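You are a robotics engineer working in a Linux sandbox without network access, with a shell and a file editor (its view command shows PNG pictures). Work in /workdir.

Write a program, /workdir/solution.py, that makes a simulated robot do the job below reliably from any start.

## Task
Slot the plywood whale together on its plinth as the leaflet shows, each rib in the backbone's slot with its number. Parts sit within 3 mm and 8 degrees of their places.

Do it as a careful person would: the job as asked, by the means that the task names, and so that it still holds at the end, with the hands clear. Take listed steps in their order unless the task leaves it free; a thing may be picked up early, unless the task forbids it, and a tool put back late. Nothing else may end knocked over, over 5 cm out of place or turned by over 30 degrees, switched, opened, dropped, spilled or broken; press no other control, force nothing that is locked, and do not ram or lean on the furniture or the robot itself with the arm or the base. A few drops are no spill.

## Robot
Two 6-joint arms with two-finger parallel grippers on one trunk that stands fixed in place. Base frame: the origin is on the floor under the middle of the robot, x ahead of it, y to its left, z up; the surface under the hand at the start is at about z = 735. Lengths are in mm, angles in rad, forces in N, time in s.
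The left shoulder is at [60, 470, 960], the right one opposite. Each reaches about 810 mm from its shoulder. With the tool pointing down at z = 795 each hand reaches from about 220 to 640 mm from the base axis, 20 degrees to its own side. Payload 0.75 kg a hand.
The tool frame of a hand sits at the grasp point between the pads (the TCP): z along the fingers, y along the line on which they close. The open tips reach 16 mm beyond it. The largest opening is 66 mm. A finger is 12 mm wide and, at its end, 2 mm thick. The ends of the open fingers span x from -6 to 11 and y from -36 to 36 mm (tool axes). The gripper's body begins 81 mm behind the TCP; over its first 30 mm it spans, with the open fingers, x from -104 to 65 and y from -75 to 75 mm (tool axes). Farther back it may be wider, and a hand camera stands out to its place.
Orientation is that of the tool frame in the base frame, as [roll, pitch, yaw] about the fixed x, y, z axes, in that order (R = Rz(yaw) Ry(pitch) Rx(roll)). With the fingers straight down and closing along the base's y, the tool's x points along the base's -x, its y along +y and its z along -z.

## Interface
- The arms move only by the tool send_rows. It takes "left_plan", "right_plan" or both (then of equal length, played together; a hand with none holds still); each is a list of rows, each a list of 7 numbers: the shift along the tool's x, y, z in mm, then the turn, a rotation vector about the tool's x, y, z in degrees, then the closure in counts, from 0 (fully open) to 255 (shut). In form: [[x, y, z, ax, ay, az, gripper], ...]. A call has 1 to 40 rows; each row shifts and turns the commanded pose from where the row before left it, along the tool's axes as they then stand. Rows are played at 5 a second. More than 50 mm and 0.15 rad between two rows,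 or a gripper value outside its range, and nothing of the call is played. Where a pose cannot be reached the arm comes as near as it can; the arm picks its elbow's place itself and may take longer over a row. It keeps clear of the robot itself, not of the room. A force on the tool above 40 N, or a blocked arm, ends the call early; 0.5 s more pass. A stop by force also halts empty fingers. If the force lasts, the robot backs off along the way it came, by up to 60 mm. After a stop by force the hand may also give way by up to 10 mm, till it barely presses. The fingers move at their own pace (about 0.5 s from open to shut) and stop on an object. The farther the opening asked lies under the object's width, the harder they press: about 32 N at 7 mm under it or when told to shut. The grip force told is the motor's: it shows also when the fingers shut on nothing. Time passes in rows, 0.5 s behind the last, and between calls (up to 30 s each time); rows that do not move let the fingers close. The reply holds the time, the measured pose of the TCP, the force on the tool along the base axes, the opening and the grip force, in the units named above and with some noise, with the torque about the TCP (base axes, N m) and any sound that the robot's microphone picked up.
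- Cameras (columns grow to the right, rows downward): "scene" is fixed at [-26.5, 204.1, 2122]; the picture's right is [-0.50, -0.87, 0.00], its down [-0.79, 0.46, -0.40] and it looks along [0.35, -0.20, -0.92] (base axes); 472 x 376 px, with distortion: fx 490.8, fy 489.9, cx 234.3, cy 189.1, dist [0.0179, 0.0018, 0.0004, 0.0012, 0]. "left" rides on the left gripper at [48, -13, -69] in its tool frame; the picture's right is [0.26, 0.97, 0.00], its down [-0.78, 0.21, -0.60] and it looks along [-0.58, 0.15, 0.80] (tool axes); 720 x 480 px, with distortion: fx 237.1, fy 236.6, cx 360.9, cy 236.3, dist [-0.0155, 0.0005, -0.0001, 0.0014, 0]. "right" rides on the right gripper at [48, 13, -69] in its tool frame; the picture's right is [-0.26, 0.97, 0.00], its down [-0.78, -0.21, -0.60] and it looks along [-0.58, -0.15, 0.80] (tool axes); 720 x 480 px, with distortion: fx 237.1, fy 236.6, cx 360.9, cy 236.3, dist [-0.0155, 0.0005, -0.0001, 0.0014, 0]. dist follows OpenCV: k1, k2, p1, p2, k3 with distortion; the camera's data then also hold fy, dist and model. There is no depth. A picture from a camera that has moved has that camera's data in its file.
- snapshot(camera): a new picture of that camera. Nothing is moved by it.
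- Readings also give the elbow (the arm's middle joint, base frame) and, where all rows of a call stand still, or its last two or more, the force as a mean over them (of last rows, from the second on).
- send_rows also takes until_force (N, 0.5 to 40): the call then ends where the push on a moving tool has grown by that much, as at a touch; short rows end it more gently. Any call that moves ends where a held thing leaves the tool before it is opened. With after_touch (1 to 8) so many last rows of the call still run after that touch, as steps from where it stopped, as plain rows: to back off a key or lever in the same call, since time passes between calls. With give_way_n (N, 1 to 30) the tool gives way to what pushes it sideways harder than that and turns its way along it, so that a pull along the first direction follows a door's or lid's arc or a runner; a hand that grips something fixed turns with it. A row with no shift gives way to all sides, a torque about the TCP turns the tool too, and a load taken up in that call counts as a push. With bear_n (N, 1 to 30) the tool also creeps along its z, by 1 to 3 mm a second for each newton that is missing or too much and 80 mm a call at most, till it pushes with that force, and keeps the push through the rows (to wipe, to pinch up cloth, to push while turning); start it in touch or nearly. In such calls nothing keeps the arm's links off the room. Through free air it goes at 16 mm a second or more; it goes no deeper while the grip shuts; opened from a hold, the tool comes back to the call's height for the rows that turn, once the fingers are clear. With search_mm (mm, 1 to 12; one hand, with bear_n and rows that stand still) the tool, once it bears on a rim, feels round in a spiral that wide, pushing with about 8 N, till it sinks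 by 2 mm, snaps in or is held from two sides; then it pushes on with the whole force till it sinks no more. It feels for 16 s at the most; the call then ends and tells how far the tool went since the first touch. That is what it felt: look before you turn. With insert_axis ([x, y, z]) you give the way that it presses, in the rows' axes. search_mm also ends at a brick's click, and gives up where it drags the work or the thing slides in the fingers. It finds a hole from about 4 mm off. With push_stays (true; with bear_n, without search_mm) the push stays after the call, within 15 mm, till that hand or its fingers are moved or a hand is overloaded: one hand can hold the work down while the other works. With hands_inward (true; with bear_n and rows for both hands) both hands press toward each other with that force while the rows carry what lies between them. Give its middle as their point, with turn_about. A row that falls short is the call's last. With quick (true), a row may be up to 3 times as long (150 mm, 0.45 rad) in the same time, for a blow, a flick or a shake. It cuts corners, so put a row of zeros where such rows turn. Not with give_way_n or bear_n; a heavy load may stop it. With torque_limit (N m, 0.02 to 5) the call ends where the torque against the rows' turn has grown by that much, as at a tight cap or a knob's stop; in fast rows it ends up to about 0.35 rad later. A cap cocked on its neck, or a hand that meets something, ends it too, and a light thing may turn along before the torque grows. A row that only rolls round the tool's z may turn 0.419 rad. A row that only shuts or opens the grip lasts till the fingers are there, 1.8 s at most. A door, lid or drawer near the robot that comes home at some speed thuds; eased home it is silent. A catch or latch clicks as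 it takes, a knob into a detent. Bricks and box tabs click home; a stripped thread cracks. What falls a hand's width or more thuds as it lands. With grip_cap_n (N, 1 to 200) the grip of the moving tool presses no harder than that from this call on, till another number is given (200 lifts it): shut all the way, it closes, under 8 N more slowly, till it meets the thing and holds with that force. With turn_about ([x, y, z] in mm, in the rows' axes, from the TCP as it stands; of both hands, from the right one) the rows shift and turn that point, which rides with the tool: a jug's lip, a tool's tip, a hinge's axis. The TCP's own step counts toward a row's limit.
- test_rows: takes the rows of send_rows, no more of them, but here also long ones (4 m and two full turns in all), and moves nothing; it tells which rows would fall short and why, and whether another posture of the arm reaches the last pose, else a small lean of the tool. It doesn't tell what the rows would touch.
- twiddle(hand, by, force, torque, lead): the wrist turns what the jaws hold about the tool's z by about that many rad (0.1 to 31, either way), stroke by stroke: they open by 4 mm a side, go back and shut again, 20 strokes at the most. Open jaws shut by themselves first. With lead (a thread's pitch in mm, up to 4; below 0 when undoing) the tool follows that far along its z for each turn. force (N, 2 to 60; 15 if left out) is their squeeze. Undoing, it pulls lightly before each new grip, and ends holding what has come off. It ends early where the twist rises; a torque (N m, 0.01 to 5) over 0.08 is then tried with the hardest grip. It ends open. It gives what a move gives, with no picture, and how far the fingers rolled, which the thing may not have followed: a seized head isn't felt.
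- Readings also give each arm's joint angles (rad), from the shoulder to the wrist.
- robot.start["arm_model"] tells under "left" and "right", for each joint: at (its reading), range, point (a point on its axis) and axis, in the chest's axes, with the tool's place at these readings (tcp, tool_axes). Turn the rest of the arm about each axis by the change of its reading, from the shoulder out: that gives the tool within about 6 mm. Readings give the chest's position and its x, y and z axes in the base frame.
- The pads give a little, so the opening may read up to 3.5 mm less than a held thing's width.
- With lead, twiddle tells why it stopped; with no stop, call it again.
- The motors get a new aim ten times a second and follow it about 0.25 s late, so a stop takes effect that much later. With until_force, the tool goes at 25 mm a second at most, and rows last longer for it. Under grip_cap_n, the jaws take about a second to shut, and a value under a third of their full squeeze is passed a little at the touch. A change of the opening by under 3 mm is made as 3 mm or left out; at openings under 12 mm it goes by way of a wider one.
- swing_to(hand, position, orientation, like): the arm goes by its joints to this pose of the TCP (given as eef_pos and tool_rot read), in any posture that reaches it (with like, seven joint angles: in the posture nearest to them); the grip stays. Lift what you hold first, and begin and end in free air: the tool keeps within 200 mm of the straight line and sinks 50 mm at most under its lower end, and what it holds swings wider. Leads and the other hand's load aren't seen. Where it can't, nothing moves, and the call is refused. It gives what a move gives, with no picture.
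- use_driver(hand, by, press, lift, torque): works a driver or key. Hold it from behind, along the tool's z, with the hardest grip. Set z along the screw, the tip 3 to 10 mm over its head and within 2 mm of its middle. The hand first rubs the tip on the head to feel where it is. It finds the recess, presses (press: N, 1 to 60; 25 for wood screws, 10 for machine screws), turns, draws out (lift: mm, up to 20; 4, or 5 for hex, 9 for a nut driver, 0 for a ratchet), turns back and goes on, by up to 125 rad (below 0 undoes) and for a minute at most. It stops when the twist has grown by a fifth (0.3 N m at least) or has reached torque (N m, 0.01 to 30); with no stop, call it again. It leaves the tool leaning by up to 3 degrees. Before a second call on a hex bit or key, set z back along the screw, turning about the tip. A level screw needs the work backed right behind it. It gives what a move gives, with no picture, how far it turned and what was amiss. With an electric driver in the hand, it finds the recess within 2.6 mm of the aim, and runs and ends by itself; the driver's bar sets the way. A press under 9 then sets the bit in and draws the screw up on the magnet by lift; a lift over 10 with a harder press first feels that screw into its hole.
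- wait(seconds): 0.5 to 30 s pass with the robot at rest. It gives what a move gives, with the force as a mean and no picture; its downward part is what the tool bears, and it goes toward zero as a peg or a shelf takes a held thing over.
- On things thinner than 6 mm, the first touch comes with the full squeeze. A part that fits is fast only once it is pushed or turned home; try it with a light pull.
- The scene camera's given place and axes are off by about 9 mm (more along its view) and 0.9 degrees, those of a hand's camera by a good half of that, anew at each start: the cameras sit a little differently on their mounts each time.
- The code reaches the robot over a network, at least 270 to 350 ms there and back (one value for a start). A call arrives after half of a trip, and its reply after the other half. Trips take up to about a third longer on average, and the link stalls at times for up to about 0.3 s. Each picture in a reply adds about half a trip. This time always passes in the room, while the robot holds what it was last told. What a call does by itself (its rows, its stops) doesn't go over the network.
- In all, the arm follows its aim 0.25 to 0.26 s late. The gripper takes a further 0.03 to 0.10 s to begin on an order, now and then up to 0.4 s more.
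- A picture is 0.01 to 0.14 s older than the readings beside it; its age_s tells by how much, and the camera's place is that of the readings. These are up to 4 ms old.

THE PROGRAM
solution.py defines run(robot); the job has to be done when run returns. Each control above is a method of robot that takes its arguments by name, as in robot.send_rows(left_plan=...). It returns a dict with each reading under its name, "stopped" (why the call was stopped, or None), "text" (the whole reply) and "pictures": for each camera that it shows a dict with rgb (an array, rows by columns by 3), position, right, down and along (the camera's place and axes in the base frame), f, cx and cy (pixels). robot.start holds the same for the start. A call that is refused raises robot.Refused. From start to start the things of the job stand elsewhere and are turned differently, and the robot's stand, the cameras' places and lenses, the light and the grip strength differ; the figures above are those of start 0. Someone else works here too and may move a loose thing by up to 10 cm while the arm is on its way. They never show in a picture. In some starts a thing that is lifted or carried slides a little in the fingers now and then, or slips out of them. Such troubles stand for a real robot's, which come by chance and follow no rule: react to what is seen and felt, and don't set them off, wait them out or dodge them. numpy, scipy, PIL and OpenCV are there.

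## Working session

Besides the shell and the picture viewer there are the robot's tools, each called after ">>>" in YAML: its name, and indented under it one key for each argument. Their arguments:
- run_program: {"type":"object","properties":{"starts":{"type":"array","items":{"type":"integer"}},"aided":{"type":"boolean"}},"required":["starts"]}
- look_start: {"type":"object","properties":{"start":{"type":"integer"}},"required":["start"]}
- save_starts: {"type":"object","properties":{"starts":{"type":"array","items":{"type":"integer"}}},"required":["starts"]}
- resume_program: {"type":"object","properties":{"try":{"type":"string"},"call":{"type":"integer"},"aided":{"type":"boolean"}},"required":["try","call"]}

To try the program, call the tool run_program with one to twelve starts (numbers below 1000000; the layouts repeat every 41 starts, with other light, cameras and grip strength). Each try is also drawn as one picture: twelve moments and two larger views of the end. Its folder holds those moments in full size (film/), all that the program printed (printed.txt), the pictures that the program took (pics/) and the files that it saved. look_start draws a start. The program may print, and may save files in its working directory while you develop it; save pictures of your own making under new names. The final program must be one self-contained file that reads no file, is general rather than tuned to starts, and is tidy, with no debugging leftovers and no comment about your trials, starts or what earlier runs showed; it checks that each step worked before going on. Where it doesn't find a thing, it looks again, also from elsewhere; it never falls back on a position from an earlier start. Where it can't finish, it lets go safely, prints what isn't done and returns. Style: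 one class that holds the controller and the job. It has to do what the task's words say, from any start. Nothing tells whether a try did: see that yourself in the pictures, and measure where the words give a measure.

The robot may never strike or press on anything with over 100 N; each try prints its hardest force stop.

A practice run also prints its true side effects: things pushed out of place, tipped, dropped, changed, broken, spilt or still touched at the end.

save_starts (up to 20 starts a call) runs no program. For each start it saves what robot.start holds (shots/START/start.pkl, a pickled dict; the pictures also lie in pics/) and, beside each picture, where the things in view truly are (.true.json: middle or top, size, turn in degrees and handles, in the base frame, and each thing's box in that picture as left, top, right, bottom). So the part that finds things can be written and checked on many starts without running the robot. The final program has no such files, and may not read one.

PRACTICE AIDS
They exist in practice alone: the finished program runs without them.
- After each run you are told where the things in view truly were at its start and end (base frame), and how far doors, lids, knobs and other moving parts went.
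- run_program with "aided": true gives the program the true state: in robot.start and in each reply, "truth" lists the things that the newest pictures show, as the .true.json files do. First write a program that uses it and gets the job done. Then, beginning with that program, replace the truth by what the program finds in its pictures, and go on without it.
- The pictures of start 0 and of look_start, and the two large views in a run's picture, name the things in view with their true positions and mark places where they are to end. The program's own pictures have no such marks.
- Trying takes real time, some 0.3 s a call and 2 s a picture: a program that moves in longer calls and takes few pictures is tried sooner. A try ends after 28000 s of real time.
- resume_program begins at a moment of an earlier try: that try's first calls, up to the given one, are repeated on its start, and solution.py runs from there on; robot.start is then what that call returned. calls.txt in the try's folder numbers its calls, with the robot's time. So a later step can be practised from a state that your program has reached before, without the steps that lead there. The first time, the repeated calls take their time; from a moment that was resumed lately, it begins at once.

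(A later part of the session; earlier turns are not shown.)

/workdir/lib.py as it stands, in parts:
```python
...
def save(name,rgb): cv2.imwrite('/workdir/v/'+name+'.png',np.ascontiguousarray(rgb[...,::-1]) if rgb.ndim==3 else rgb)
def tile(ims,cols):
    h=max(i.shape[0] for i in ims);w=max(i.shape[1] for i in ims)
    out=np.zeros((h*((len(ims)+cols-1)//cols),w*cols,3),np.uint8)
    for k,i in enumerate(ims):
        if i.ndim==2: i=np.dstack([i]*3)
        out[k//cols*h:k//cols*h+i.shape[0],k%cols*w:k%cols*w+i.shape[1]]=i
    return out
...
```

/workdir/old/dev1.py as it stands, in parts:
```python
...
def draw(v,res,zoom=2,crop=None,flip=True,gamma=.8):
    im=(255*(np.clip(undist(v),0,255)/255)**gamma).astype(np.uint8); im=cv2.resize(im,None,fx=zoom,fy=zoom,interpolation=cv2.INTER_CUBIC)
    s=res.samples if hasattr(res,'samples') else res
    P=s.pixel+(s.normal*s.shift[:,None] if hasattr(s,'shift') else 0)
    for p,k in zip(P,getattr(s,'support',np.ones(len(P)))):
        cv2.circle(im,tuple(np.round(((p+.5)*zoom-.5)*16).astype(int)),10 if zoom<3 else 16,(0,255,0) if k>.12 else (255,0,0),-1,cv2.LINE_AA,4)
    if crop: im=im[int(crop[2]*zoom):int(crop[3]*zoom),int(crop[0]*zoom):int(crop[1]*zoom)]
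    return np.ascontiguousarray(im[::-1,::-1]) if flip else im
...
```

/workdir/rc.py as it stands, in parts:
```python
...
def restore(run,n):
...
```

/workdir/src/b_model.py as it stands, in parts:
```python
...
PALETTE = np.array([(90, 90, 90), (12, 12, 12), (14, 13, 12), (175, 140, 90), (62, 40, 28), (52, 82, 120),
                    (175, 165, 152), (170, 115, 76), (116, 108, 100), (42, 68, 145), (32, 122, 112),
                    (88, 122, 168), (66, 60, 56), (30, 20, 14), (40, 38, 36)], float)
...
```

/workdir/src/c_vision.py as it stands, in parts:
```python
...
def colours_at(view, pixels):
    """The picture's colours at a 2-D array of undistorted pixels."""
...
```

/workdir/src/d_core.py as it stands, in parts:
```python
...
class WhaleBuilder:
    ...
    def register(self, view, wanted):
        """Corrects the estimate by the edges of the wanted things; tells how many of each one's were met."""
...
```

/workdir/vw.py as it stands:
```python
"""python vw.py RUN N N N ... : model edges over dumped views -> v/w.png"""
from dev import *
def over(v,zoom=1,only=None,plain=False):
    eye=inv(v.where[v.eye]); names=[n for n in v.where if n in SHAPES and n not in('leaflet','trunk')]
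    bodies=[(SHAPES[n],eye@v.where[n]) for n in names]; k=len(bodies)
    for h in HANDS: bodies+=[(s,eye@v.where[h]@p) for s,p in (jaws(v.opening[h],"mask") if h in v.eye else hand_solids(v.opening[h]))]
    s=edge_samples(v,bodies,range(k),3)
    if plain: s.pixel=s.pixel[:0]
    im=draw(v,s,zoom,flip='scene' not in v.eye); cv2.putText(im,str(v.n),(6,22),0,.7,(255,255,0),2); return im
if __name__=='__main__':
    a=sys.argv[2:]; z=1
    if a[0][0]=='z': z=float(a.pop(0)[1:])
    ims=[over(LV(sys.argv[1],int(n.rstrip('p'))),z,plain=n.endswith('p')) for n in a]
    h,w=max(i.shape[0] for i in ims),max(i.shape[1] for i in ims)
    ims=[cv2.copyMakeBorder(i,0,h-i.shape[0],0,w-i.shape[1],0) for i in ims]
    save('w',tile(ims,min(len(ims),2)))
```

View /workdir/v/w.png

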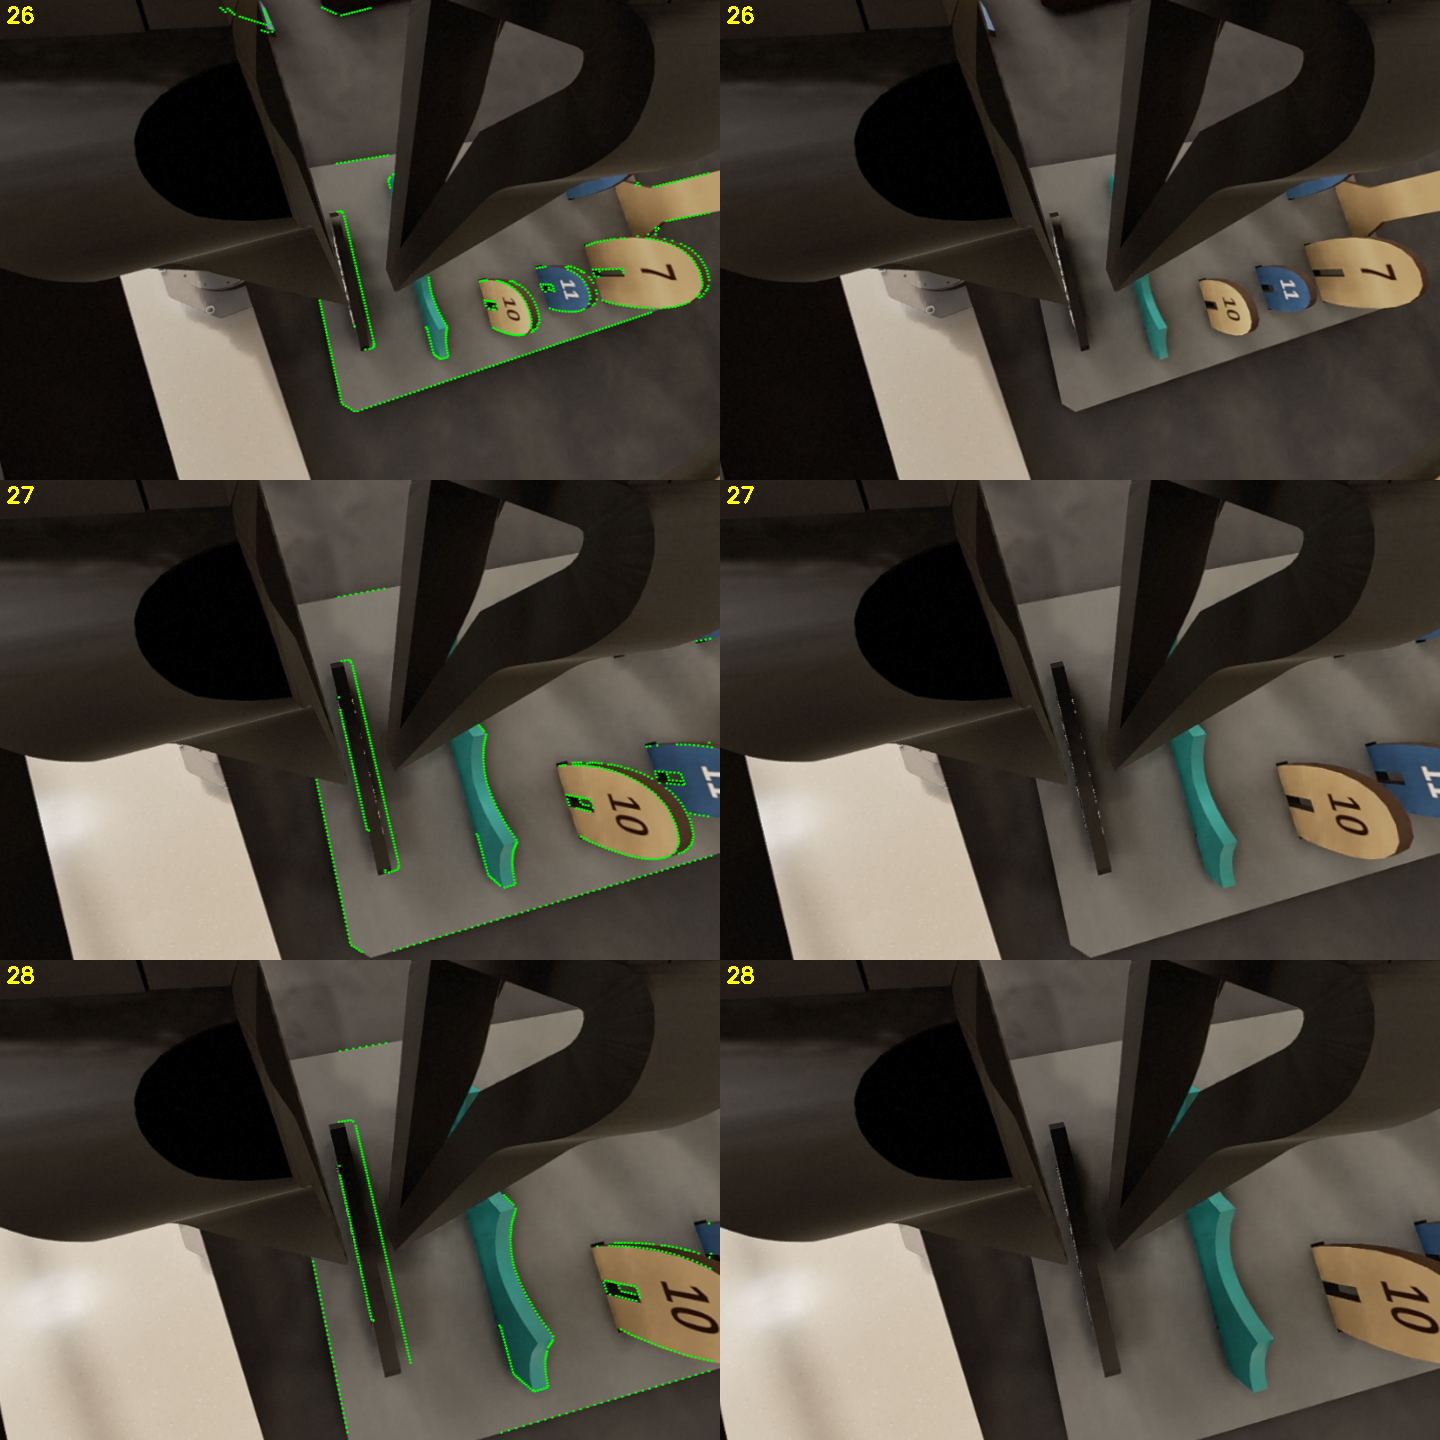

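```bash
cd /workdir && cat src/c_vision.py
```

```text
# ---------------------------------------------------------------- pictures

NEAR = 12.0
GRAZING = 0.25


def make_view(picture):
    """A picture with its lens; `pose` is the camera's pose as the robot gives it."""
    axes = np.array([picture["right"], picture["down"], picture["along"]], float).T
    rgb = np.asarray(picture["rgb"], "f4")
    return Record(rgb=rgb, size=np.array(rgb.shape[1::-1]),
                  pose=pose(picture["position"], Rotation.from_matrix(axes).as_matrix()),
                  focal=np.array([picture["f"], picture.get("fy", picture["f"])]),
                  centre=np.array([picture["cx"], picture["cy"]]),
                  dist=np.array(picture.get("dist", np.zeros(5)), float))


def project(view, points):
    """Undistorted pixels of points in the camera's frame."""
    return points[..., :2] / np.maximum(points[..., 2:], 1e-3) * view.focal + view.centre


def colours_at(view, pixels):
    """The picture's colours at a 2-D array of undistorted pixels."""
    x, y = np.moveaxis(np.clip((pixels - view.centre) / view.focal, -3, 3), -1, 0)
    k1, k2, p1, p2 = view.dist[:4]
    r2 = x * x + y * y
    radial = 1 + k1 * r2 + k2 * r2 * r2
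    u = (x * radial + 2 * p1 * x * y + p2 * (r2 + 2 * x * x)) * view.focal[0] + view.centre[0]
    v = (y * radial + p1 * (r2 + 2 * y * y) + 2 * p2 * x * y) * view.focal[1] + view.centre[1]
    return cv2.remap(view.rgb, u.astype("f4"), v.astype("f4"), cv2.INTER_LINEAR,
                     borderMode=cv2.BORDER_REPLICATE)


def clip_near(polygon):
    out = []
    for a, b in zip(polygon, np.roll(polygon, -1, 0)):
        if a[2] >= NEAR:
            out.append(a)
        if (a[2] >= NEAR) != (b[2] >= NEAR):
            out.append(a + (b - a) * (NEAR - a[2]) / (b[2] - a[2]))
    return np.array(out)


def render(view, bodies):
    """Which face of which body each pixel shows; bodies are (mesh, pose in the camera's frame)."""
    width, height = view.size
    face_at = np.zeros((height, width), np.int32)
    nearness = np.zeros((height, width), "f4")
    columns, rows = np.arange(width, dtype="f4"), np.arange(height, dtype="f4")[:, None]
    planes, materials, shades, starts = [np.zeros((1, 3))], [[UNKNOWN]], [[1.0]], []
    count = 1
    for shape, place in bodies:
        points = apply(place, shape.points)
        normals = shape.normals @ place[:3, :3].T
        offsets = np.einsum("ij,ij->i", normals, points[shape.first])
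        plane = normals / np.minimum(offsets, -1e-6)[:, None]
        plane[:, :2] /= view.focal
        plane[:, 2] -= plane[:, :2] @ view.centre
        pixels = project(view, points)
        ahead = points[:, 2] >= NEAR
        outside = (pixels.max(0) < 0).any() or (pixels.min(0) > view.size).any()
        for k in np.flatnonzero(offsets < -1e-3) if ahead.any() and not outside else ():
            face = shape.faces[k]
            if not ahead[face].any():
                continue
            outline = pixels[face] if ahead[face].all() else project(view, clip_near(points[face]))
            x0, y0 = np.maximum(outline.min(0), 0).astype(int)
            x1, y1 = np.minimum(outline.max(0) + 2, view.size).astype(int)
            if x1 <= x0 or y1 <= y0:
                continue
            mask = np.zeros((y1 - y0, x1 - x0), np.uint8)
            cv2.fillPoly(mask, [np.round((outline - (x0, y0)) * 16).astype(np.int32)], 1, shift=4)
            a, b, c = plane[k].astype("f4")
            near = np.minimum(a * columns[x0:x1] + b * rows[y0:y1] + c,
                              1 / max(points[face, 2].min(), NEAR) * 1.001)
            front = (mask > 0) & (near > nearness[y0:y1, x0:x1])
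            nearness[y0:y1, x0:x1][front] = near[front]
            face_at[y0:y1, x0:x1][front] = count + k
        starts.append(count)
        count += len(plane)
        planes.append(plane)
        mirrors = (shape.materials == GLOSS) & (-offsets < GRAZING * np.linalg.norm(points.mean(0)))
        materials.append(np.where(mirrors, HIDDEN, shape.materials))
        shades.append(0.45 + 0.55 * np.maximum(normals @ view.pose[2, :3], 0))
    return Record(face_at=face_at, planes=np.vstack(planes), starts=starts,
                  materials=np.concatenate(materials), shades=np.concatenate(shades))


def edge_samples(view, bodies, wanted, spacing):
    """Points on the visible edges of the wanted bodies, with the materials on either side."""
    drawn = render(view, bodies)
    found = []
    for index in wanted:
        shape, place = bodies[index]
        points = apply(place, shape.points)
        a, b = points[shape.edges[:, 0]], points[shape.edges[:, 1]]
        depth = np.maximum(np.minimum(a[:, 2], b[:, 2]), 50)
        counts = np.clip(np.round(np.linalg.norm(b - a, axis=1) * view.focal[0] / depth / spacing), 1, 90)
        counts = counts.astype(int)
        edge = np.repeat(np.arange(len(a)), counts)
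        share = (np.arange(len(edge)) - np.repeat(np.cumsum(counts) - counts, counts) + 0.5) / counts[edge]
        along = (b - a)[edge]
        spot = a[edge] + along * share[:, None]
        pixel = project(view, spot)
        tangent = project(view, spot + 1e-3 * along) - pixel
        length = np.linalg.norm(tangent, axis=1) + 1e-12
        normal = tangent[:, ::-1] * (1, -1) / length[:, None]
        keep = (spot[:, 2] > NEAR) & (pixel > 7).all(1) & (pixel < view.size - 8).all(1) & (length > 2e-3)
        keep &= (length * 1e3 / counts[edge] > 0.4 * spacing) | (np.arange(len(edge)) % 2 == 0)
        edge, spot, pixel, normal = edge[keep], spot[keep], pixel[keep], normal[keep]
        beside = np.round(pixel[:, None] + normal[:, None] * np.array([-2.8, -1.6, 1.6, 2.8])[:, None]).astype(int)
        faces = drawn.face_at[beside[..., 1], beside[..., 0]]
        material = drawn.materials[faces]
        own = shape.edge_faces[edge] + drawn.starts[index]
        keep = (faces[:, 1:3, None] == own[:, None]).any((1, 2))
        near = np.einsum("nkj,nj->nk", drawn.planes[faces[:, 1:3]], np.c_[pixel, np.ones(len(pixel))])
        keep &= (near * spot[:, 2:] < 1.004).all(1)
        keep &= (material[:, 0] == material[:, 1]) & (material[:, 2] == material[:, 3])
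        keep &= (material[:, 1] != material[:, 2]) & (material != HIDDEN).all(1)
        found.append((spot[keep], pixel[keep], normal[keep], material[keep, 1:3],
                      drawn.shades[faces[keep, 1:3]], np.full(keep.sum(), index)))
    spot, pixel, normal, sides, shades, body = [np.concatenate(column) for column in zip(*found)]
    first, second = np.moveaxis(PALETTE[sides] * shades[..., None], 1, 0)
    size = np.linalg.norm(second - first, axis=1) + 1e-6
    sure = np.clip(size / (0.3 * np.linalg.norm(first + second, axis=1)) - 0.3, 0, 1) * (sides != UNKNOWN).all(1)
    return Record(spot=spot, pixel=pixel, normal=normal, sides=sides, shades=shades, body=body,
                  step=(second - first) / size[:, None], sure=sure)


def tint(colour):
    """Hue of a colour, drawn toward grey where it is too dark to tell."""
    logs = np.log(colour + 14.0)
    return np.stack([logs[..., 0] - logs[..., 1], logs[..., 2] - logs[..., 1]], -1)


def likeness(colour, material, light):
    """How well colours fit a material (0 to 1), whatever the shade that it lies in."""
    expected = PALETTE[material]
    ratio = (colour.sum(-1) + 6) / (expected.sum(-1) + 6)
    shade = np.clip(ratio, 0.3 * light, 1.7)
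    miss = ((tint(colour) - tint(expected * shade[..., None])) ** 2).sum(-1) / 0.2 ** 2
    miss = miss + (np.log(ratio / shade) / 0.3) ** 2
    return np.where(material == UNKNOWN, 0.6, np.exp(-0.5 * miss))


def edge_candidates(view, samples, reach, keep=4):
    """The best few colour steps on each sample's normal: their offsets (px) and scores."""
    steps = np.arange(-reach - 3, reach + 4)
    line = samples.pixel[:, None] + samples.normal[:, None] * steps[:, None]
    across = samples.normal[:, None, ::-1] * (1, -1)
    profile = sum(colours_at(view, line + across * k) for k in (-1, 0, 1)) / 3
    before, after = profile[:, :-4], profile[:, 4:]
    slope = profile[:, 3:-1] - profile[:, 1:-3]
    size = np.linalg.norm(slope, axis=-1)
    agree = np.einsum("ntc,nc->nt", slope, samples.step) / (size + 1e-6)
    sure = samples.sure[:, None]
    agree = (1 - sure) * (0.8 + 0.2 * agree) + sure * np.clip(0.35 + 0.9 * agree, 0, 1)
    contrast = size / (7 + 0.08 * np.linalg.norm(before + after, axis=-1) / 2)
    score = contrast ** 2 / (1 + contrast ** 2) * agree
    for side, colour in enumerate((before, after)):
        score *= 0.2 + 0.8 * likeness(colour, samples.sides[:, side, None], samples.shades[:, side, None])
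    low, mid, high = size[:, :-2], size[:, 1:-1], size[:, 2:]
    score = np.where((mid >= low) & (mid > high), score[:, 1:-1], 0)
    offset = steps[3:-3] + 0.5 * (high - low) / np.maximum(2 * mid - low - high, 1e-6)
    best = np.argsort(-score, 1)[:, :keep]
    score = np.take_along_axis(score, best, 1)
    return np.where(score > 0, np.take_along_axis(offset, best, 1), 0), score


def sensitivity(view, samples, frame):
    """How far each sample moves along its normal (px) under a twist of the given frame."""
    gain = samples.normal * view.focal / samples.spot[:, 2:]
    pull = np.c_[gain, -(gain * samples.spot[:, :2]).sum(1) / samples.spot[:, 2]] @ frame[:3, :3]
    return np.c_[pull, np.cross(apply(inv(frame), samples.spot), pull)]


SAMPLE_WEIGHT = 0.25


def settle(jacobian, offset, score, start, widths):
    """Robust least squares on the candidates, with a unit prior on every parameter."""
    now = start.copy()
    for width in widths:
        miss = offset - (jacobian @ (now - start))[:, None]
        weight = score * np.exp(-0.5 * (miss / width) ** 2)
        weight /= weight.sum(1, keepdims=True) + 0.12
        weight *= SAMPLE_WEIGHT / width ** 2
        info = (jacobian.T * weight.sum(1)) @ jacobian + np.eye(len(now))
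        now = now + np.linalg.solve(info, jacobian.T @ (weight * miss).sum(1) - now)
    return now, info


def support(offset, score, shift, width):
    return (score * np.exp(-0.5 * ((offset - shift[:, None]) / width) ** 2)).max(1)


def best_start(jacobian, offset, score, start, reach):
    """Tries many draws from the prior and settles the most promising of them."""
    draws = np.random.default_rng(0).normal(size=(200 * reach, len(start))) - start
    draws[0] = 0
    grid = np.arange(-reach - 1, reach + 2)
    table = (score[:, None] * np.exp(-0.5 * ((offset[:, None] - grid[:, None]) / (1.5 + reach / 16)) ** 2)).max(2)
    table[:, [0, -1]] = 0
    some = np.arange(0, len(score), max(1, len(score) // 300))
    cells = np.clip(np.round(draws @ jacobian[some].T).astype(int) + reach + 1, 0, len(grid) - 1)
    results = []
    for k in [0, *np.argsort(-table[some, cells].sum(1))[:9]]:
        shifted = offset - (jacobian @ draws[k])[:, None]
        now, _ = settle(jacobian, shifted, score, start + draws[k], np.geomspace(3 + reach / 10, 1, 10))
        merit = support(offset, score, jacobian @ (now - start), 1.2).sum() - now @ now
        results.append((merit, now))
    return best_of(results)[1]


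def refine(view, bodies, wanted, slopes, state, reach):
    """One round of laying the wanted bodies' edges on the picture's, looking at most `reach` px aside.

    slopes[k] tells how body k twists with each of the unknowns, which now stand at `state`.
    """
    samples = edge_samples(view, bodies, wanted, 4 if reach < 8 else 6)
    samples.state, samples.info, samples.hit, samples.reach = state, np.eye(len(state)), np.zeros(0, bool), 3
    if not len(samples.spot):
        return samples
    jacobian = np.zeros((len(samples.spot), len(state)))
    for k in wanted:
        jacobian[samples.body == k] = sensitivity(view, samples, bodies[k][1])[samples.body == k] @ slopes[k]
    reach = samples.reach = int(min(reach, 5 + 3.5 * np.percentile(np.linalg.norm(jacobian, axis=1), 90)))
    offset, score = edge_candidates(view, samples, reach, 4 + reach // 12)
    if reach >= 8:
        samples.state = best_start(jacobian, offset, score, state, reach)
    else:
        widths = (2.5, 2, 1.5, 1.2, 1, 1, 0.8, 0.8) if reach > 3 else (1.2, 1, 0.8, 0.7, 0.6, 0.6)
        samples.state, samples.info = settle(jacobian, offset, score, state, widths)
    samples.shift = jacobian @ (samples.state - state)
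    samples.hit = support(offset, score, samples.shift, 1.0) > 0.12
    return samples


def share_met(hits):
    """What share of the edge samples was met; a few alone tell little either way."""
    return (hits.sum() + 4) / (len(hits) + 6)


def flattened(view, plane, half, cell):
    """The picture as it lies on a plane (given in the camera's frame), and where the plane is in it."""
    x, y = np.meshgrid(*[np.arange(-n, n + 1) * cell for n in half])
    points = apply(plane, np.dstack([x, y, 0 * x]))
    pixels = project(view, points)
    return colours_at(view, pixels), (points[..., 2] > NEAR) & (pixels > 0).all(2) & (pixels < view.size - 1).all(2)


def template(eye, bodies, plane, half, cell):
    """How bodies on the table would look from the eye, flattened on a plane (all in the base frame)."""
    along = plane[:3, 3] - eye
    distance = np.linalg.norm(along)
    aim = pose(eye, Rotation.align_vectors([along], [(0, 0, 1)])[0].as_matrix())
    size = int(2.6 * np.hypot(*half))
    view = Record(size=np.array([size, size]), focal=np.full(2, distance / cell), centre=np.full(2, size / 2),
                  dist=np.zeros(5), pose=aim)
    drawn = render(view, [(shape, inv(aim) @ place) for shape, place in bodies])
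    colours = PALETTE[np.where(drawn.materials == UNKNOWN, TABLE, drawn.materials)]
    view.rgb = cv2.GaussianBlur(colours[drawn.face_at].astype("f4"), (0, 0), 0.9)
    return flattened(view, inv(aim) @ plane, half, cell)[0]


def vivid(picture):
    """A picture in which hue counts for more than brightness."""
    roots = np.sqrt(picture)
    return 4 * roots - 3 * roots.mean(2, keepdims=True)


def best_match(view, eye, bodies, middle, span, angles, cell):
    """Slides and turns the bodies over the table about `middle`; gives the best likeness and move."""
    points = np.vstack([apply(inv(middle) @ place, shape.points) for shape, place in bodies])
    half = ((abs(points[:, :2]).max(0) + 12) / cell).astype(int)
    model = vivid(template(eye[:3, 3], bodies, middle, half, cell))
    slide = np.divide(span, cell).astype(int)
    best = (-1.0, np.eye(4))
    for angle in angles:
        plane = middle @ turn("z", angle)
        picture, inside = flattened(view, inv(eye) @ plane, half + slide, cell)
        picture[~inside] = PALETTE[TABLE]
        scores = cv2.matchTemplate(vivid(picture) + grain(picture.shape), model, cv2.TM_CCOEFF_NORMED)
        _, score, _, at = cv2.minMaxLoc(scores)
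        if score > best[0]:
            best = (score, plane @ move(*(np.array(at) - slide) * cell) @ inv(middle))
    return best


def grain(shape):
    """A little noise, so that a blank stretch of table is like nothing."""
    return np.random.default_rng(0).normal(0, 0.35, shape).astype("f4")


def lying_place(view, eye, bodies, name, middle):
    """Where a part most likely lies flat about `middle`, by its well-lit colour where no body has or hides that."""
    material, cell, half = LOOKS[name][0], 2.0, (100, 100) if name != "backbone" else (200, 200)
    plane, drawn = middle @ move(z=6), render(view, [(shape, inv(eye) @ place) for shape, place in bodies])
    taken = cv2.dilate(np.isin(drawn.materials[drawn.face_at], (material, HIDDEN)).astype("f4"), np.ones((5, 5)))
    picture, inside = flattened(view, inv(eye) @ plane, half, cell)
    taken = flattened(Record(**{**vars(view), "rgb": taken}), inv(eye) @ plane, half, cell)[0]
    like = (likeness(picture, np.full(inside.shape, material), 4.0) * inside * (1 - taken)).astype("f4")
    outline = np.insert(OUTLINES[name], 1, 0, axis=1)
    centre = move(*-(outline.min(0) + outline.max(0)) / 2)
    size = int(np.linalg.norm(apply(centre, outline), axis=1).max() / cell) + 6
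    best = (-np.inf, None)
    for angle, face in product(np.arange(0, 360, 500 / size ** 1.2), (90, -90) if name == "backbone" else (-90,)):
        lying, mask = turn("z", angle) @ turn("x", face) @ centre, np.zeros((2 * size + 1, 2 * size + 1), "u1")
        cv2.fillPoly(mask, [np.round(apply(lying, outline)[:, :2] / cell + size).astype(np.int32)], 1)
        ring = cv2.dilate(mask, np.ones((7, 7), "u1")) - mask
        _, score, _, at = cv2.minMaxLoc(cv2.filter2D(like, -1, (mask / mask.sum() - ring / ring.sum()).astype("f4"),
                                                     borderType=cv2.BORDER_CONSTANT))
        if score > best[0]:
            best = (score, middle @ move(*(np.array(at) - half) * cell, 3) @ lying)
    return best[1]
```

```bash
cd /workdir && export OMP_NUM_THREADS=1 && grep -E "reg (32|33|34|35|36|60|61|62) " runs/044_start24/log.txt | sed -E 's/ +/ /g' | cut -c1-170; python vw.py 044_start24 33 36 61 62 62p 36p
```

```text
 reg 32 right camera plinth:184/184 rest:8/9 backbone:46/52 fluke:32/36 leftrack:24/30 bluewave:3/4 rib1:6/6 spout:3/3 rib2:1/5 rib6:3/3 rib3:2/2 rib4:1/1 rib5:1/1 frontl
 reg 32 right camera nameplate:15/29 moved [-0.1 1.11 0.36 -0.65 -0.28 2.57]
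 reg 32 right camera nameplate:2/11 moved [-0.1 -0.17 1.3 0.15 0.24 -0.39]
 reg 32 right camera nameplate:18/29 moved [-0.09 1.05 0.44 -1.02 -0.44 3.16]
 reg 32 right camera nameplate:19/37 moved [ 4.88 2.11 1.5 -1.46 -0.99 0.31]
 reg 32 right camera nameplate:21/39 moved [ 4.07 1.72 0.77 1.68 -6.57 1.74]
 reg 32 right camera nameplate:24/31 moved [-1.05 1.41 1.57 -1.69 3.36 -0.43]
 reg 32 right camera nameplate:7/15 moved [-4.41 -0.86 1.73 0.37 4.01 0.05]
 reg 32 right camera nameplate:5/10 moved [ 0.04 -0.91 3.01 0.03 0.38 -0.25]
 reg 32 right camera nameplate:2/7 moved [ 4.05 0.37 1.58 0.01 -2.75 0.07]
 reg 32 right camera nameplate:0/48 moved [-1.45 -0.11 -1.47 0.01 1.18 0.13]
 reg 32 right camera nameplate:0/50 moved [-2.67 -1.48 -0.43 0.24 1.83 -2.01]
 reg 32 right camera nameplate:16/28 moved [ 1.88 1.31 -0.03 -0.54 0.49 2.99]
 reg 32 right camera nameplate:9/38 moved [-0.43 0.08 -1.07 0.03 0.19 0.01]
 reg 32 right camera nameplate:13/37 moved [ 2.65 -1.2 -0.92 3.34 3.92 2.71]
 reg 32 right camera nameplate:31/61 moved [ 0.18 -17.36 1.47 5.05 0.21 -0.13]
 reg 33 right camera nameplate:26/45 moved [-3.34 -0.04 -0.1 -0.03 -0.09 -0.02]
 reg 33 right camera nameplate:27/45 moved [-2.84 -0.06 0.15 -0.01 -0.43 -0.08]
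 reg 33 right camera nameplate:28/45 moved [-2.79 -0.63 0.01 -1.21 -0.53 -0.23]
 reg 34 right camera nameplate:27/63 moved [ 0.25 -0.54 -1.43 -0.06 -1.43 -0.04]
 reg 34 right camera nameplate:35/64 moved [-0.61 -0.59 0.09 0.99 0.09 -0.21]
 reg 34 right camera nameplate:6/60 moved [-0.3 -4.77 -0.65 1.6 1.6 -4.78]
 reg 35 right camera nameplate:25/68 moved [-0.41 -0.03 -1.68 -0.16 0.36 -0.05]
 reg 35 right camera nameplate:28/62 moved [-1.29 -1.48 0.22 1.84 0.35 -1.09]
 reg 35 right camera nameplate:49/122 moved [-5. 0.35 -9.02 13.45 5.09 2.43]
 reg 36 right camera nameplate:16/72 moved [ 0.59 0.02 -0.53 -0.13 -0.86 -0.13]
 reg 36 right camera nameplate:28/60 moved [ 0.05 -0.92 0.12 3.65 -0.34 0.87]
 reg 36 right camera nameplate:21/65 moved [-0.53 -5.16 1. 4. -0.38 2.99]
 reg 60 right camera tealwave:24/75 rightrack:160/163 rib10:108/112 rib11:85/91 rib7:39/49 hindleg:2/7 moved [-0.05 -0.14 -0.17 -0.15 0.07 0.04]
 reg 60 right camera tealwave:23/79 rightrack:160/163 rib10:110/113 rib11:86/92 rib7:40/50 hindleg:3/9 moved [-0.03 -0.18 -0.17 -0.35 0.01 0.06]
 reg 60 right camera tealwave:23/78 rightrack:160/163 rib10:110/113 rib11:86/92 rib7:40/50 hindleg:3/9 moved [-0.03 -0.14 -0.15 -0.31 -0.07 0.05]
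 reg 61 right camera tealwave:31/102 rightrack:138/141 rib10:130/133 rib11:96/103 rib7:25/29 hindleg:0/3 moved [-0.08 -0.16 -0.04 -0.04 0. 0.01]
 reg 61 right camera tealwave:31/101 rightrack:138/141 rib10:130/133 rib11:96/103 rib7:25/29 rib8:0/1 hindleg:0/3 moved [-0.08 -0.17 -0.04 -0.11 -0.02 0.01]
 reg 61 right camera tealwave:31/101 rightrack:138/141 rib10:132/135 rib11:96/103 rib7:25/29 rib8:0/1 hindleg:0/3 moved [-0.11 -0.11 -0.03 0.01 -0.11 -0.01]
 reg 62 right camera tealwave:23/99 rightrack:119/123 rib10:145/151 rib11:73/76 rib7:9/10 rib8:0/2 moved [ 0.12 -0.11 0.06 -0.03 -0.01 -0.02]
 reg 62 right camera tealwave:23/98 rightrack:119/123 rib10:144/150 rib11:73/76 rib7:9/10 rib8:0/2 moved [ 0.09 -0.11 0.05 -0.09 -0.01 -0.02]
 reg 62 right camera tealwave:23/96 rightrack:119/123 rib10:144/151 rib11:73/76 rib7:9/10 rib8:0/2 moved [ 0.04 -0.03 0.05 0.05 0.02 -0.01]
```

View /workdir/v/w.png

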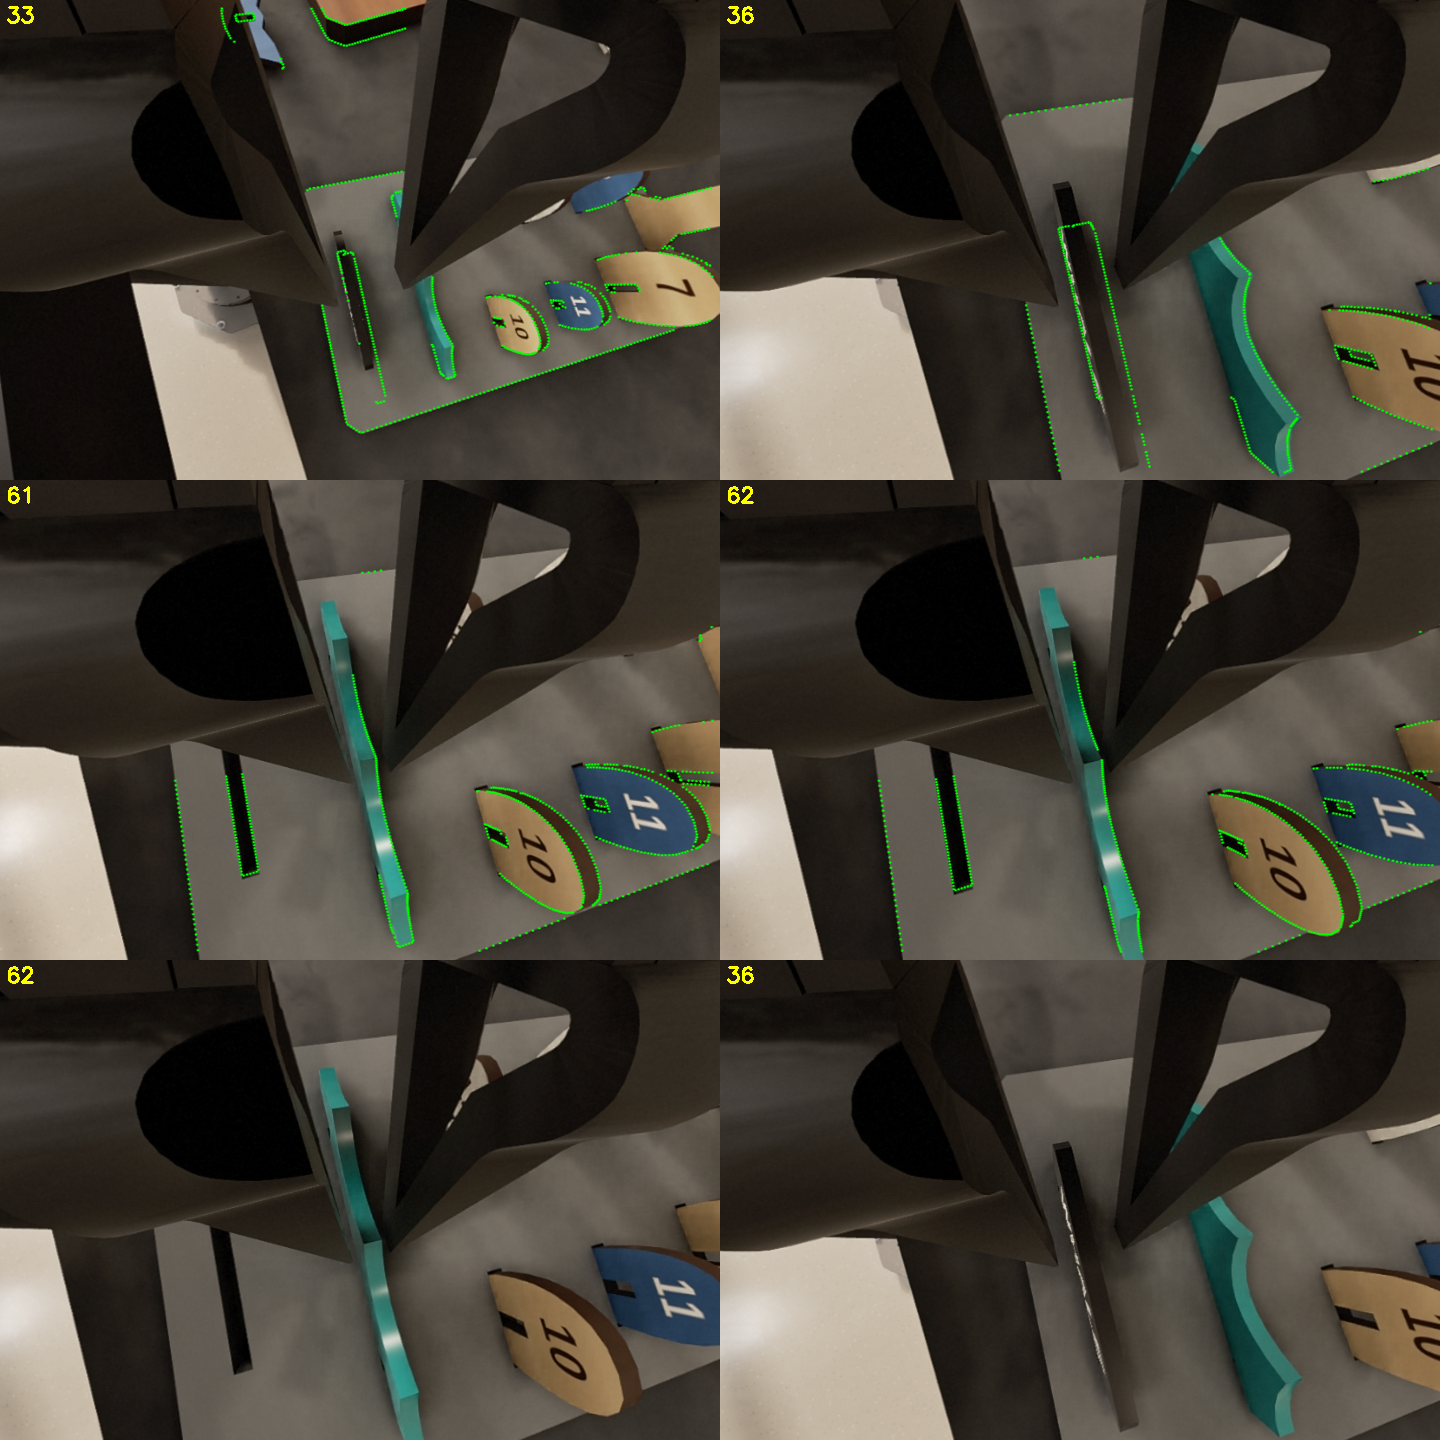

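```bash
cd /workdir && export OMP_NUM_THREADS=1 && cat rc.py; sed -n '/^def draw/,/^def [a-z]*(.*$/p' old/dev1.py | head -30; grep -n "def tile\|def save" -A4 lib.py
```

```text
"""python rc.py RUN NAME N...: recognise offline"""
from vw import *
def restore(run,n):
    v=LV(run,n); k=n
    while not hasattr(LV(run,k),'before'): k-=1
    u=LV(run,k); b=WhaleBuilder.__new__(WhaleBuilder); b.arms=u.before[1]; b.recall(u.before[0]); b.missing=set()
    if k!=n:
        for h,arm in b.arms.items():
            arm.reading=b.reading_for(h,v.where[h]); nd=b.nodes[h]; nd.place,nd.basis=true_tool(arm,arm.reading,nd.errors); b.loosen(h,spread(.7,.3)); arm.opening=v.opening[h]
        for m,nd in b.nodes.items():
            if m in SHAPES and nd.parent in HANDS and apart(b.where(m),v.where[m])>10: nd.parent=None
        for m,nd in b.nodes.items():
            if m in SHAPES: nd.place=inv(v.where[nd.parent])@v.where[m] if nd.parent else v.where[m]
    return b,v
if __name__=='__main__':
    name=sys.argv[2]; ims=[]
    for n in sys.argv[3:]:
        b,v=restore(sys.argv[1],int(n)); p=b.where(name); b.missing.add(name)
        ok=b.recognise(v,name,p[:2,3]); print(n,ok,b.nodes[name].parent,deg(b.where(name)))
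        v.where={k:b.where(k) for k in b.nodes}; ims.append(over(v))
    save('w',tile(ims,2))
def draw(v,res,zoom=2,crop=None,flip=True,gamma=.8):
    im=(255*(np.clip(undist(v),0,255)/255)**gamma).astype(np.uint8); im=cv2.resize(im,None,fx=zoom,fy=zoom,interpolation=cv2.INTER_CUBIC)
    s=res.samples if hasattr(res,'samples') else res
    P=s.pixel+(s.normal*s.shift[:,None] if hasattr(s,'shift') else 0)
    for p,k in zip(P,getattr(s,'support',np.ones(len(P)))):
        cv2.circle(im,tuple(np.round(((p+.5)*zoom-.5)*16).astype(int)),10 if zoom<3 else 16,(0,255,0) if k>.12 else (255,0,0),-1,cv2.LINE_AA,4)
    if crop: im=im[int(crop[2]*zoom):int(crop[3]*zoom),int(crop[0]*zoom):int(crop[1]*zoom)]
    return np.ascontiguousarray(im[::-1,::-1]) if flip else im
def calib_mount(L,h):
    M=inv(tcp(L[0],h))@V(L[0],h).pose; tool=inv(M); root=np.diag(spread((4,4,6),.5))
    for k,r in enumerate(L):
        v=V(r,h); B=hand_bodies(tool,r[h+'_opening'],BLACK)
        F=pose(rotation=None) if k==0 else F
        res=fit(v,B,[(list(B),np.eye(4),root)],['finger1','finger-1'],(30,10,6,3,3) if k==0 else(6,3,3))
        tool=twist(res.twists[0])@tool; root=np.linalg.cholesky(res.covariance)
    return inv(tool),res,v
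def shape_ba(build,params,sig,frames,iters=(4,3,3,2),verbose=True,extra=None):
    """build(params)->{name:(mesh,pose in model frame)}; frames: Records(view,place(model->cam),extra bodies,wanted,sigma)"""
    keys=list(params); x0=np.array([params[k] for k in keys],float); x=x0.copy(); sg=np.array([sig.get(k,sig['*']) for k in keys])
    for reach in iters:
        B0=build(dict(zip(keys,x))); names=list(B0); dP=[]
        for i in range(len(x)):
            y=x.copy(); y[i]+=.01; B1=build(dict(zip(keys,y)))
            dP.append({n:(apply(B1[n][1],B1[n][0].points)-apply(B0[n][1],B0[n][0].points))/.01 for n in names})
        dP={n:np.array([d[n] for d in dP]) for n in names}
        L=[]
        for f in frames:
            nm=[n for n in names if not hasattr(f,'only') or n in f.only]
            bodies=[(B0[n][0],f.place@B0[n][1]) for n in nm]+list(f.extra.values())
            s=edge_samples(f.view,bodies,range(len(nm)),3); off,sc=edge_candidates(f.view,s,reach)
23:def save(name,rgb): cv2.imwrite('/workdir/v/'+name+'.png',np.ascontiguousarray(rgb[...,::-1]) if rgb.ndim==3 else rgb)
24:def tile(ims,cols):
25-    h=max(i.shape[0] for i in ims);w=max(i.shape[1] for i in ims)
26-    out=np.zeros((h*((len(ims)+cols-1)//cols),w*cols,3),np.uint8)
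27-    for k,i in enumerate(ims):
28-        if i.ndim==2: i=np.dstack([i]*3)
```

```bash
cd /workdir && export OMP_NUM_THREADS=1 && cat > hm.py <<'E'
"""python hm.py RUN N:part ... : hits and misses of the first fit, zoomed round the part"""
from rc import *
ims=[]
for a in sys.argv[2:]:
    n,name=a.split(':'); b,v=restore(sys.argv[1],int(n)); s=b.register(v,v.before[2]); own=s.names==name
    s.support=s.hit*1.; P=s.pixel[own]; c=(P.min(0)+P.max(0))/2; z=min(4,max(1.5,440/(np.ptp(P,axis=0).max()+20))); h=240/z
    x0,y0=np.clip(c-h,0,v.size-2*h)
    im=draw(v,s,z,(x0,x0+2*h,y0,y0+2*h)); im=cv2.resize(im,(480,480)); cv2.putText(im,f'{a} {s.hit[own].sum()}/{own.sum()}',(6,22),0,.7,(255,255,0),2); ims.append(im)
    m=own&~s.hit
    for side in (0,1):
        col=colours_at(v,(s.pixel+s.normal*(s.shift[:,None]+(2*side-1)*2.5))[None])[0]
        for mat in set(s.sides[m,side]): k=m&(s.sides[:,side]==mat); print(a,'side',side,'mat',mat,k.sum(),np.median(col[k],0),PALETTE[mat])
save('w',tile(ims,3))
E
python hm.py 044_start24 "26:name plate" "62:teal wave" "61:teal wave" && cp v/w.png v/w1.png && python hm.py 044_start65 "404:rib 8" "411:rib 8" "418:rib 8" && python -c "
import cv2,numpy as np
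cv2.imwrite('v/w.png',np.vstack([cv2.imread('v/w1.png'),cv2.imread('v/w.png')]))"
```

```text
26:name plate side 0 mat 8 23 [16.91 14.78 10.43] [116. 108. 100.]
26:name plate side 1 mat 14 23 [16.28 12.25  9.32] [40. 38. 36.]
62:teal wave side 0 mat 8 76 [21.74 19.55 13.68] [116. 108. 100.]
62:teal wave side 1 mat 10 76 [39.22 92.33 80.36] [ 32. 122. 112.]
61:teal wave side 0 mat 8 70 [16.37 16.69 11.73] [116. 108. 100.]
61:teal wave side 0 mat 10 1 [ 46.69 118.94 104.77] [ 32. 122. 112.]
61:teal wave side 1 mat 8 1 [71.62 75.77 66.3 ] [116. 108. 100.]
61:teal wave side 1 mat 10 70 [ 42.35 102.61  91.12] [ 32. 122. 112.]
404:rib 8 side 0 mat 3 16 [19.98  8.49  2.84] [175. 140.  90.]
404:rib 8 side 0 mat 4 23 [43.26 27.1  17.5 ] [62. 40. 28.]
404:rib 8 side 0 mat 14 2 [19.5   8.25  3.85] [40. 38. 36.]
404:rib 8 side 0 mat 7 11 [67.   35.25 15.09] [170. 115.  76.]
404:rib 8 side 1 mat 4 13 [44.93 28.07 18.19] [62. 40. 28.]
404:rib 8 side 1 mat 5 39 [18.5  12.75  6.75] [ 52.  82. 120.]
411:rib 8 side 0 mat 4 14 [53.99 34.22 22.75] [62. 40. 28.]
411:rib 8 side 0 mat 5 31 [27.57 18.72 11.48] [ 52.  82. 120.]
411:rib 8 side 1 mat 3 18 [43.68 24.89 11.88] [175. 140.  90.]
411:rib 8 side 1 mat 4 19 [51.78 33.56 22.14] [62. 40. 28.]
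411:rib 8 side 1 mat 14 1 [26.    9.75  2.62] [40. 38. 36.]
411:rib 8 side 1 mat 7 7 [77.25 42.12 19.27] [170. 115.  76.]
418:rib 8 side 0 mat 4 14 [54.98 35.08 23.53] [62. 40. 28.]
418:rib 8 side 0 mat 5 32 [29.18 19.64 12.46] [ 52.  82. 120.]
418:rib 8 side 0 mat 7 2 [68.42 37.39 18.59] [170. 115.  76.]
418:rib 8 side 1 mat 3 17 [31.19 18.1   9.19] [175. 140.  90.]
418:rib 8 side 1 mat 4 21 [53.03 34.27 22.27] [62. 40. 28.]
418:rib 8 side 1 mat 14 2 [31.55 14.62  7.47] [40. 38. 36.]
418:rib 8 side 1 mat 7 8 [79.67 43.62 20.41] [170. 115.  76.]
```

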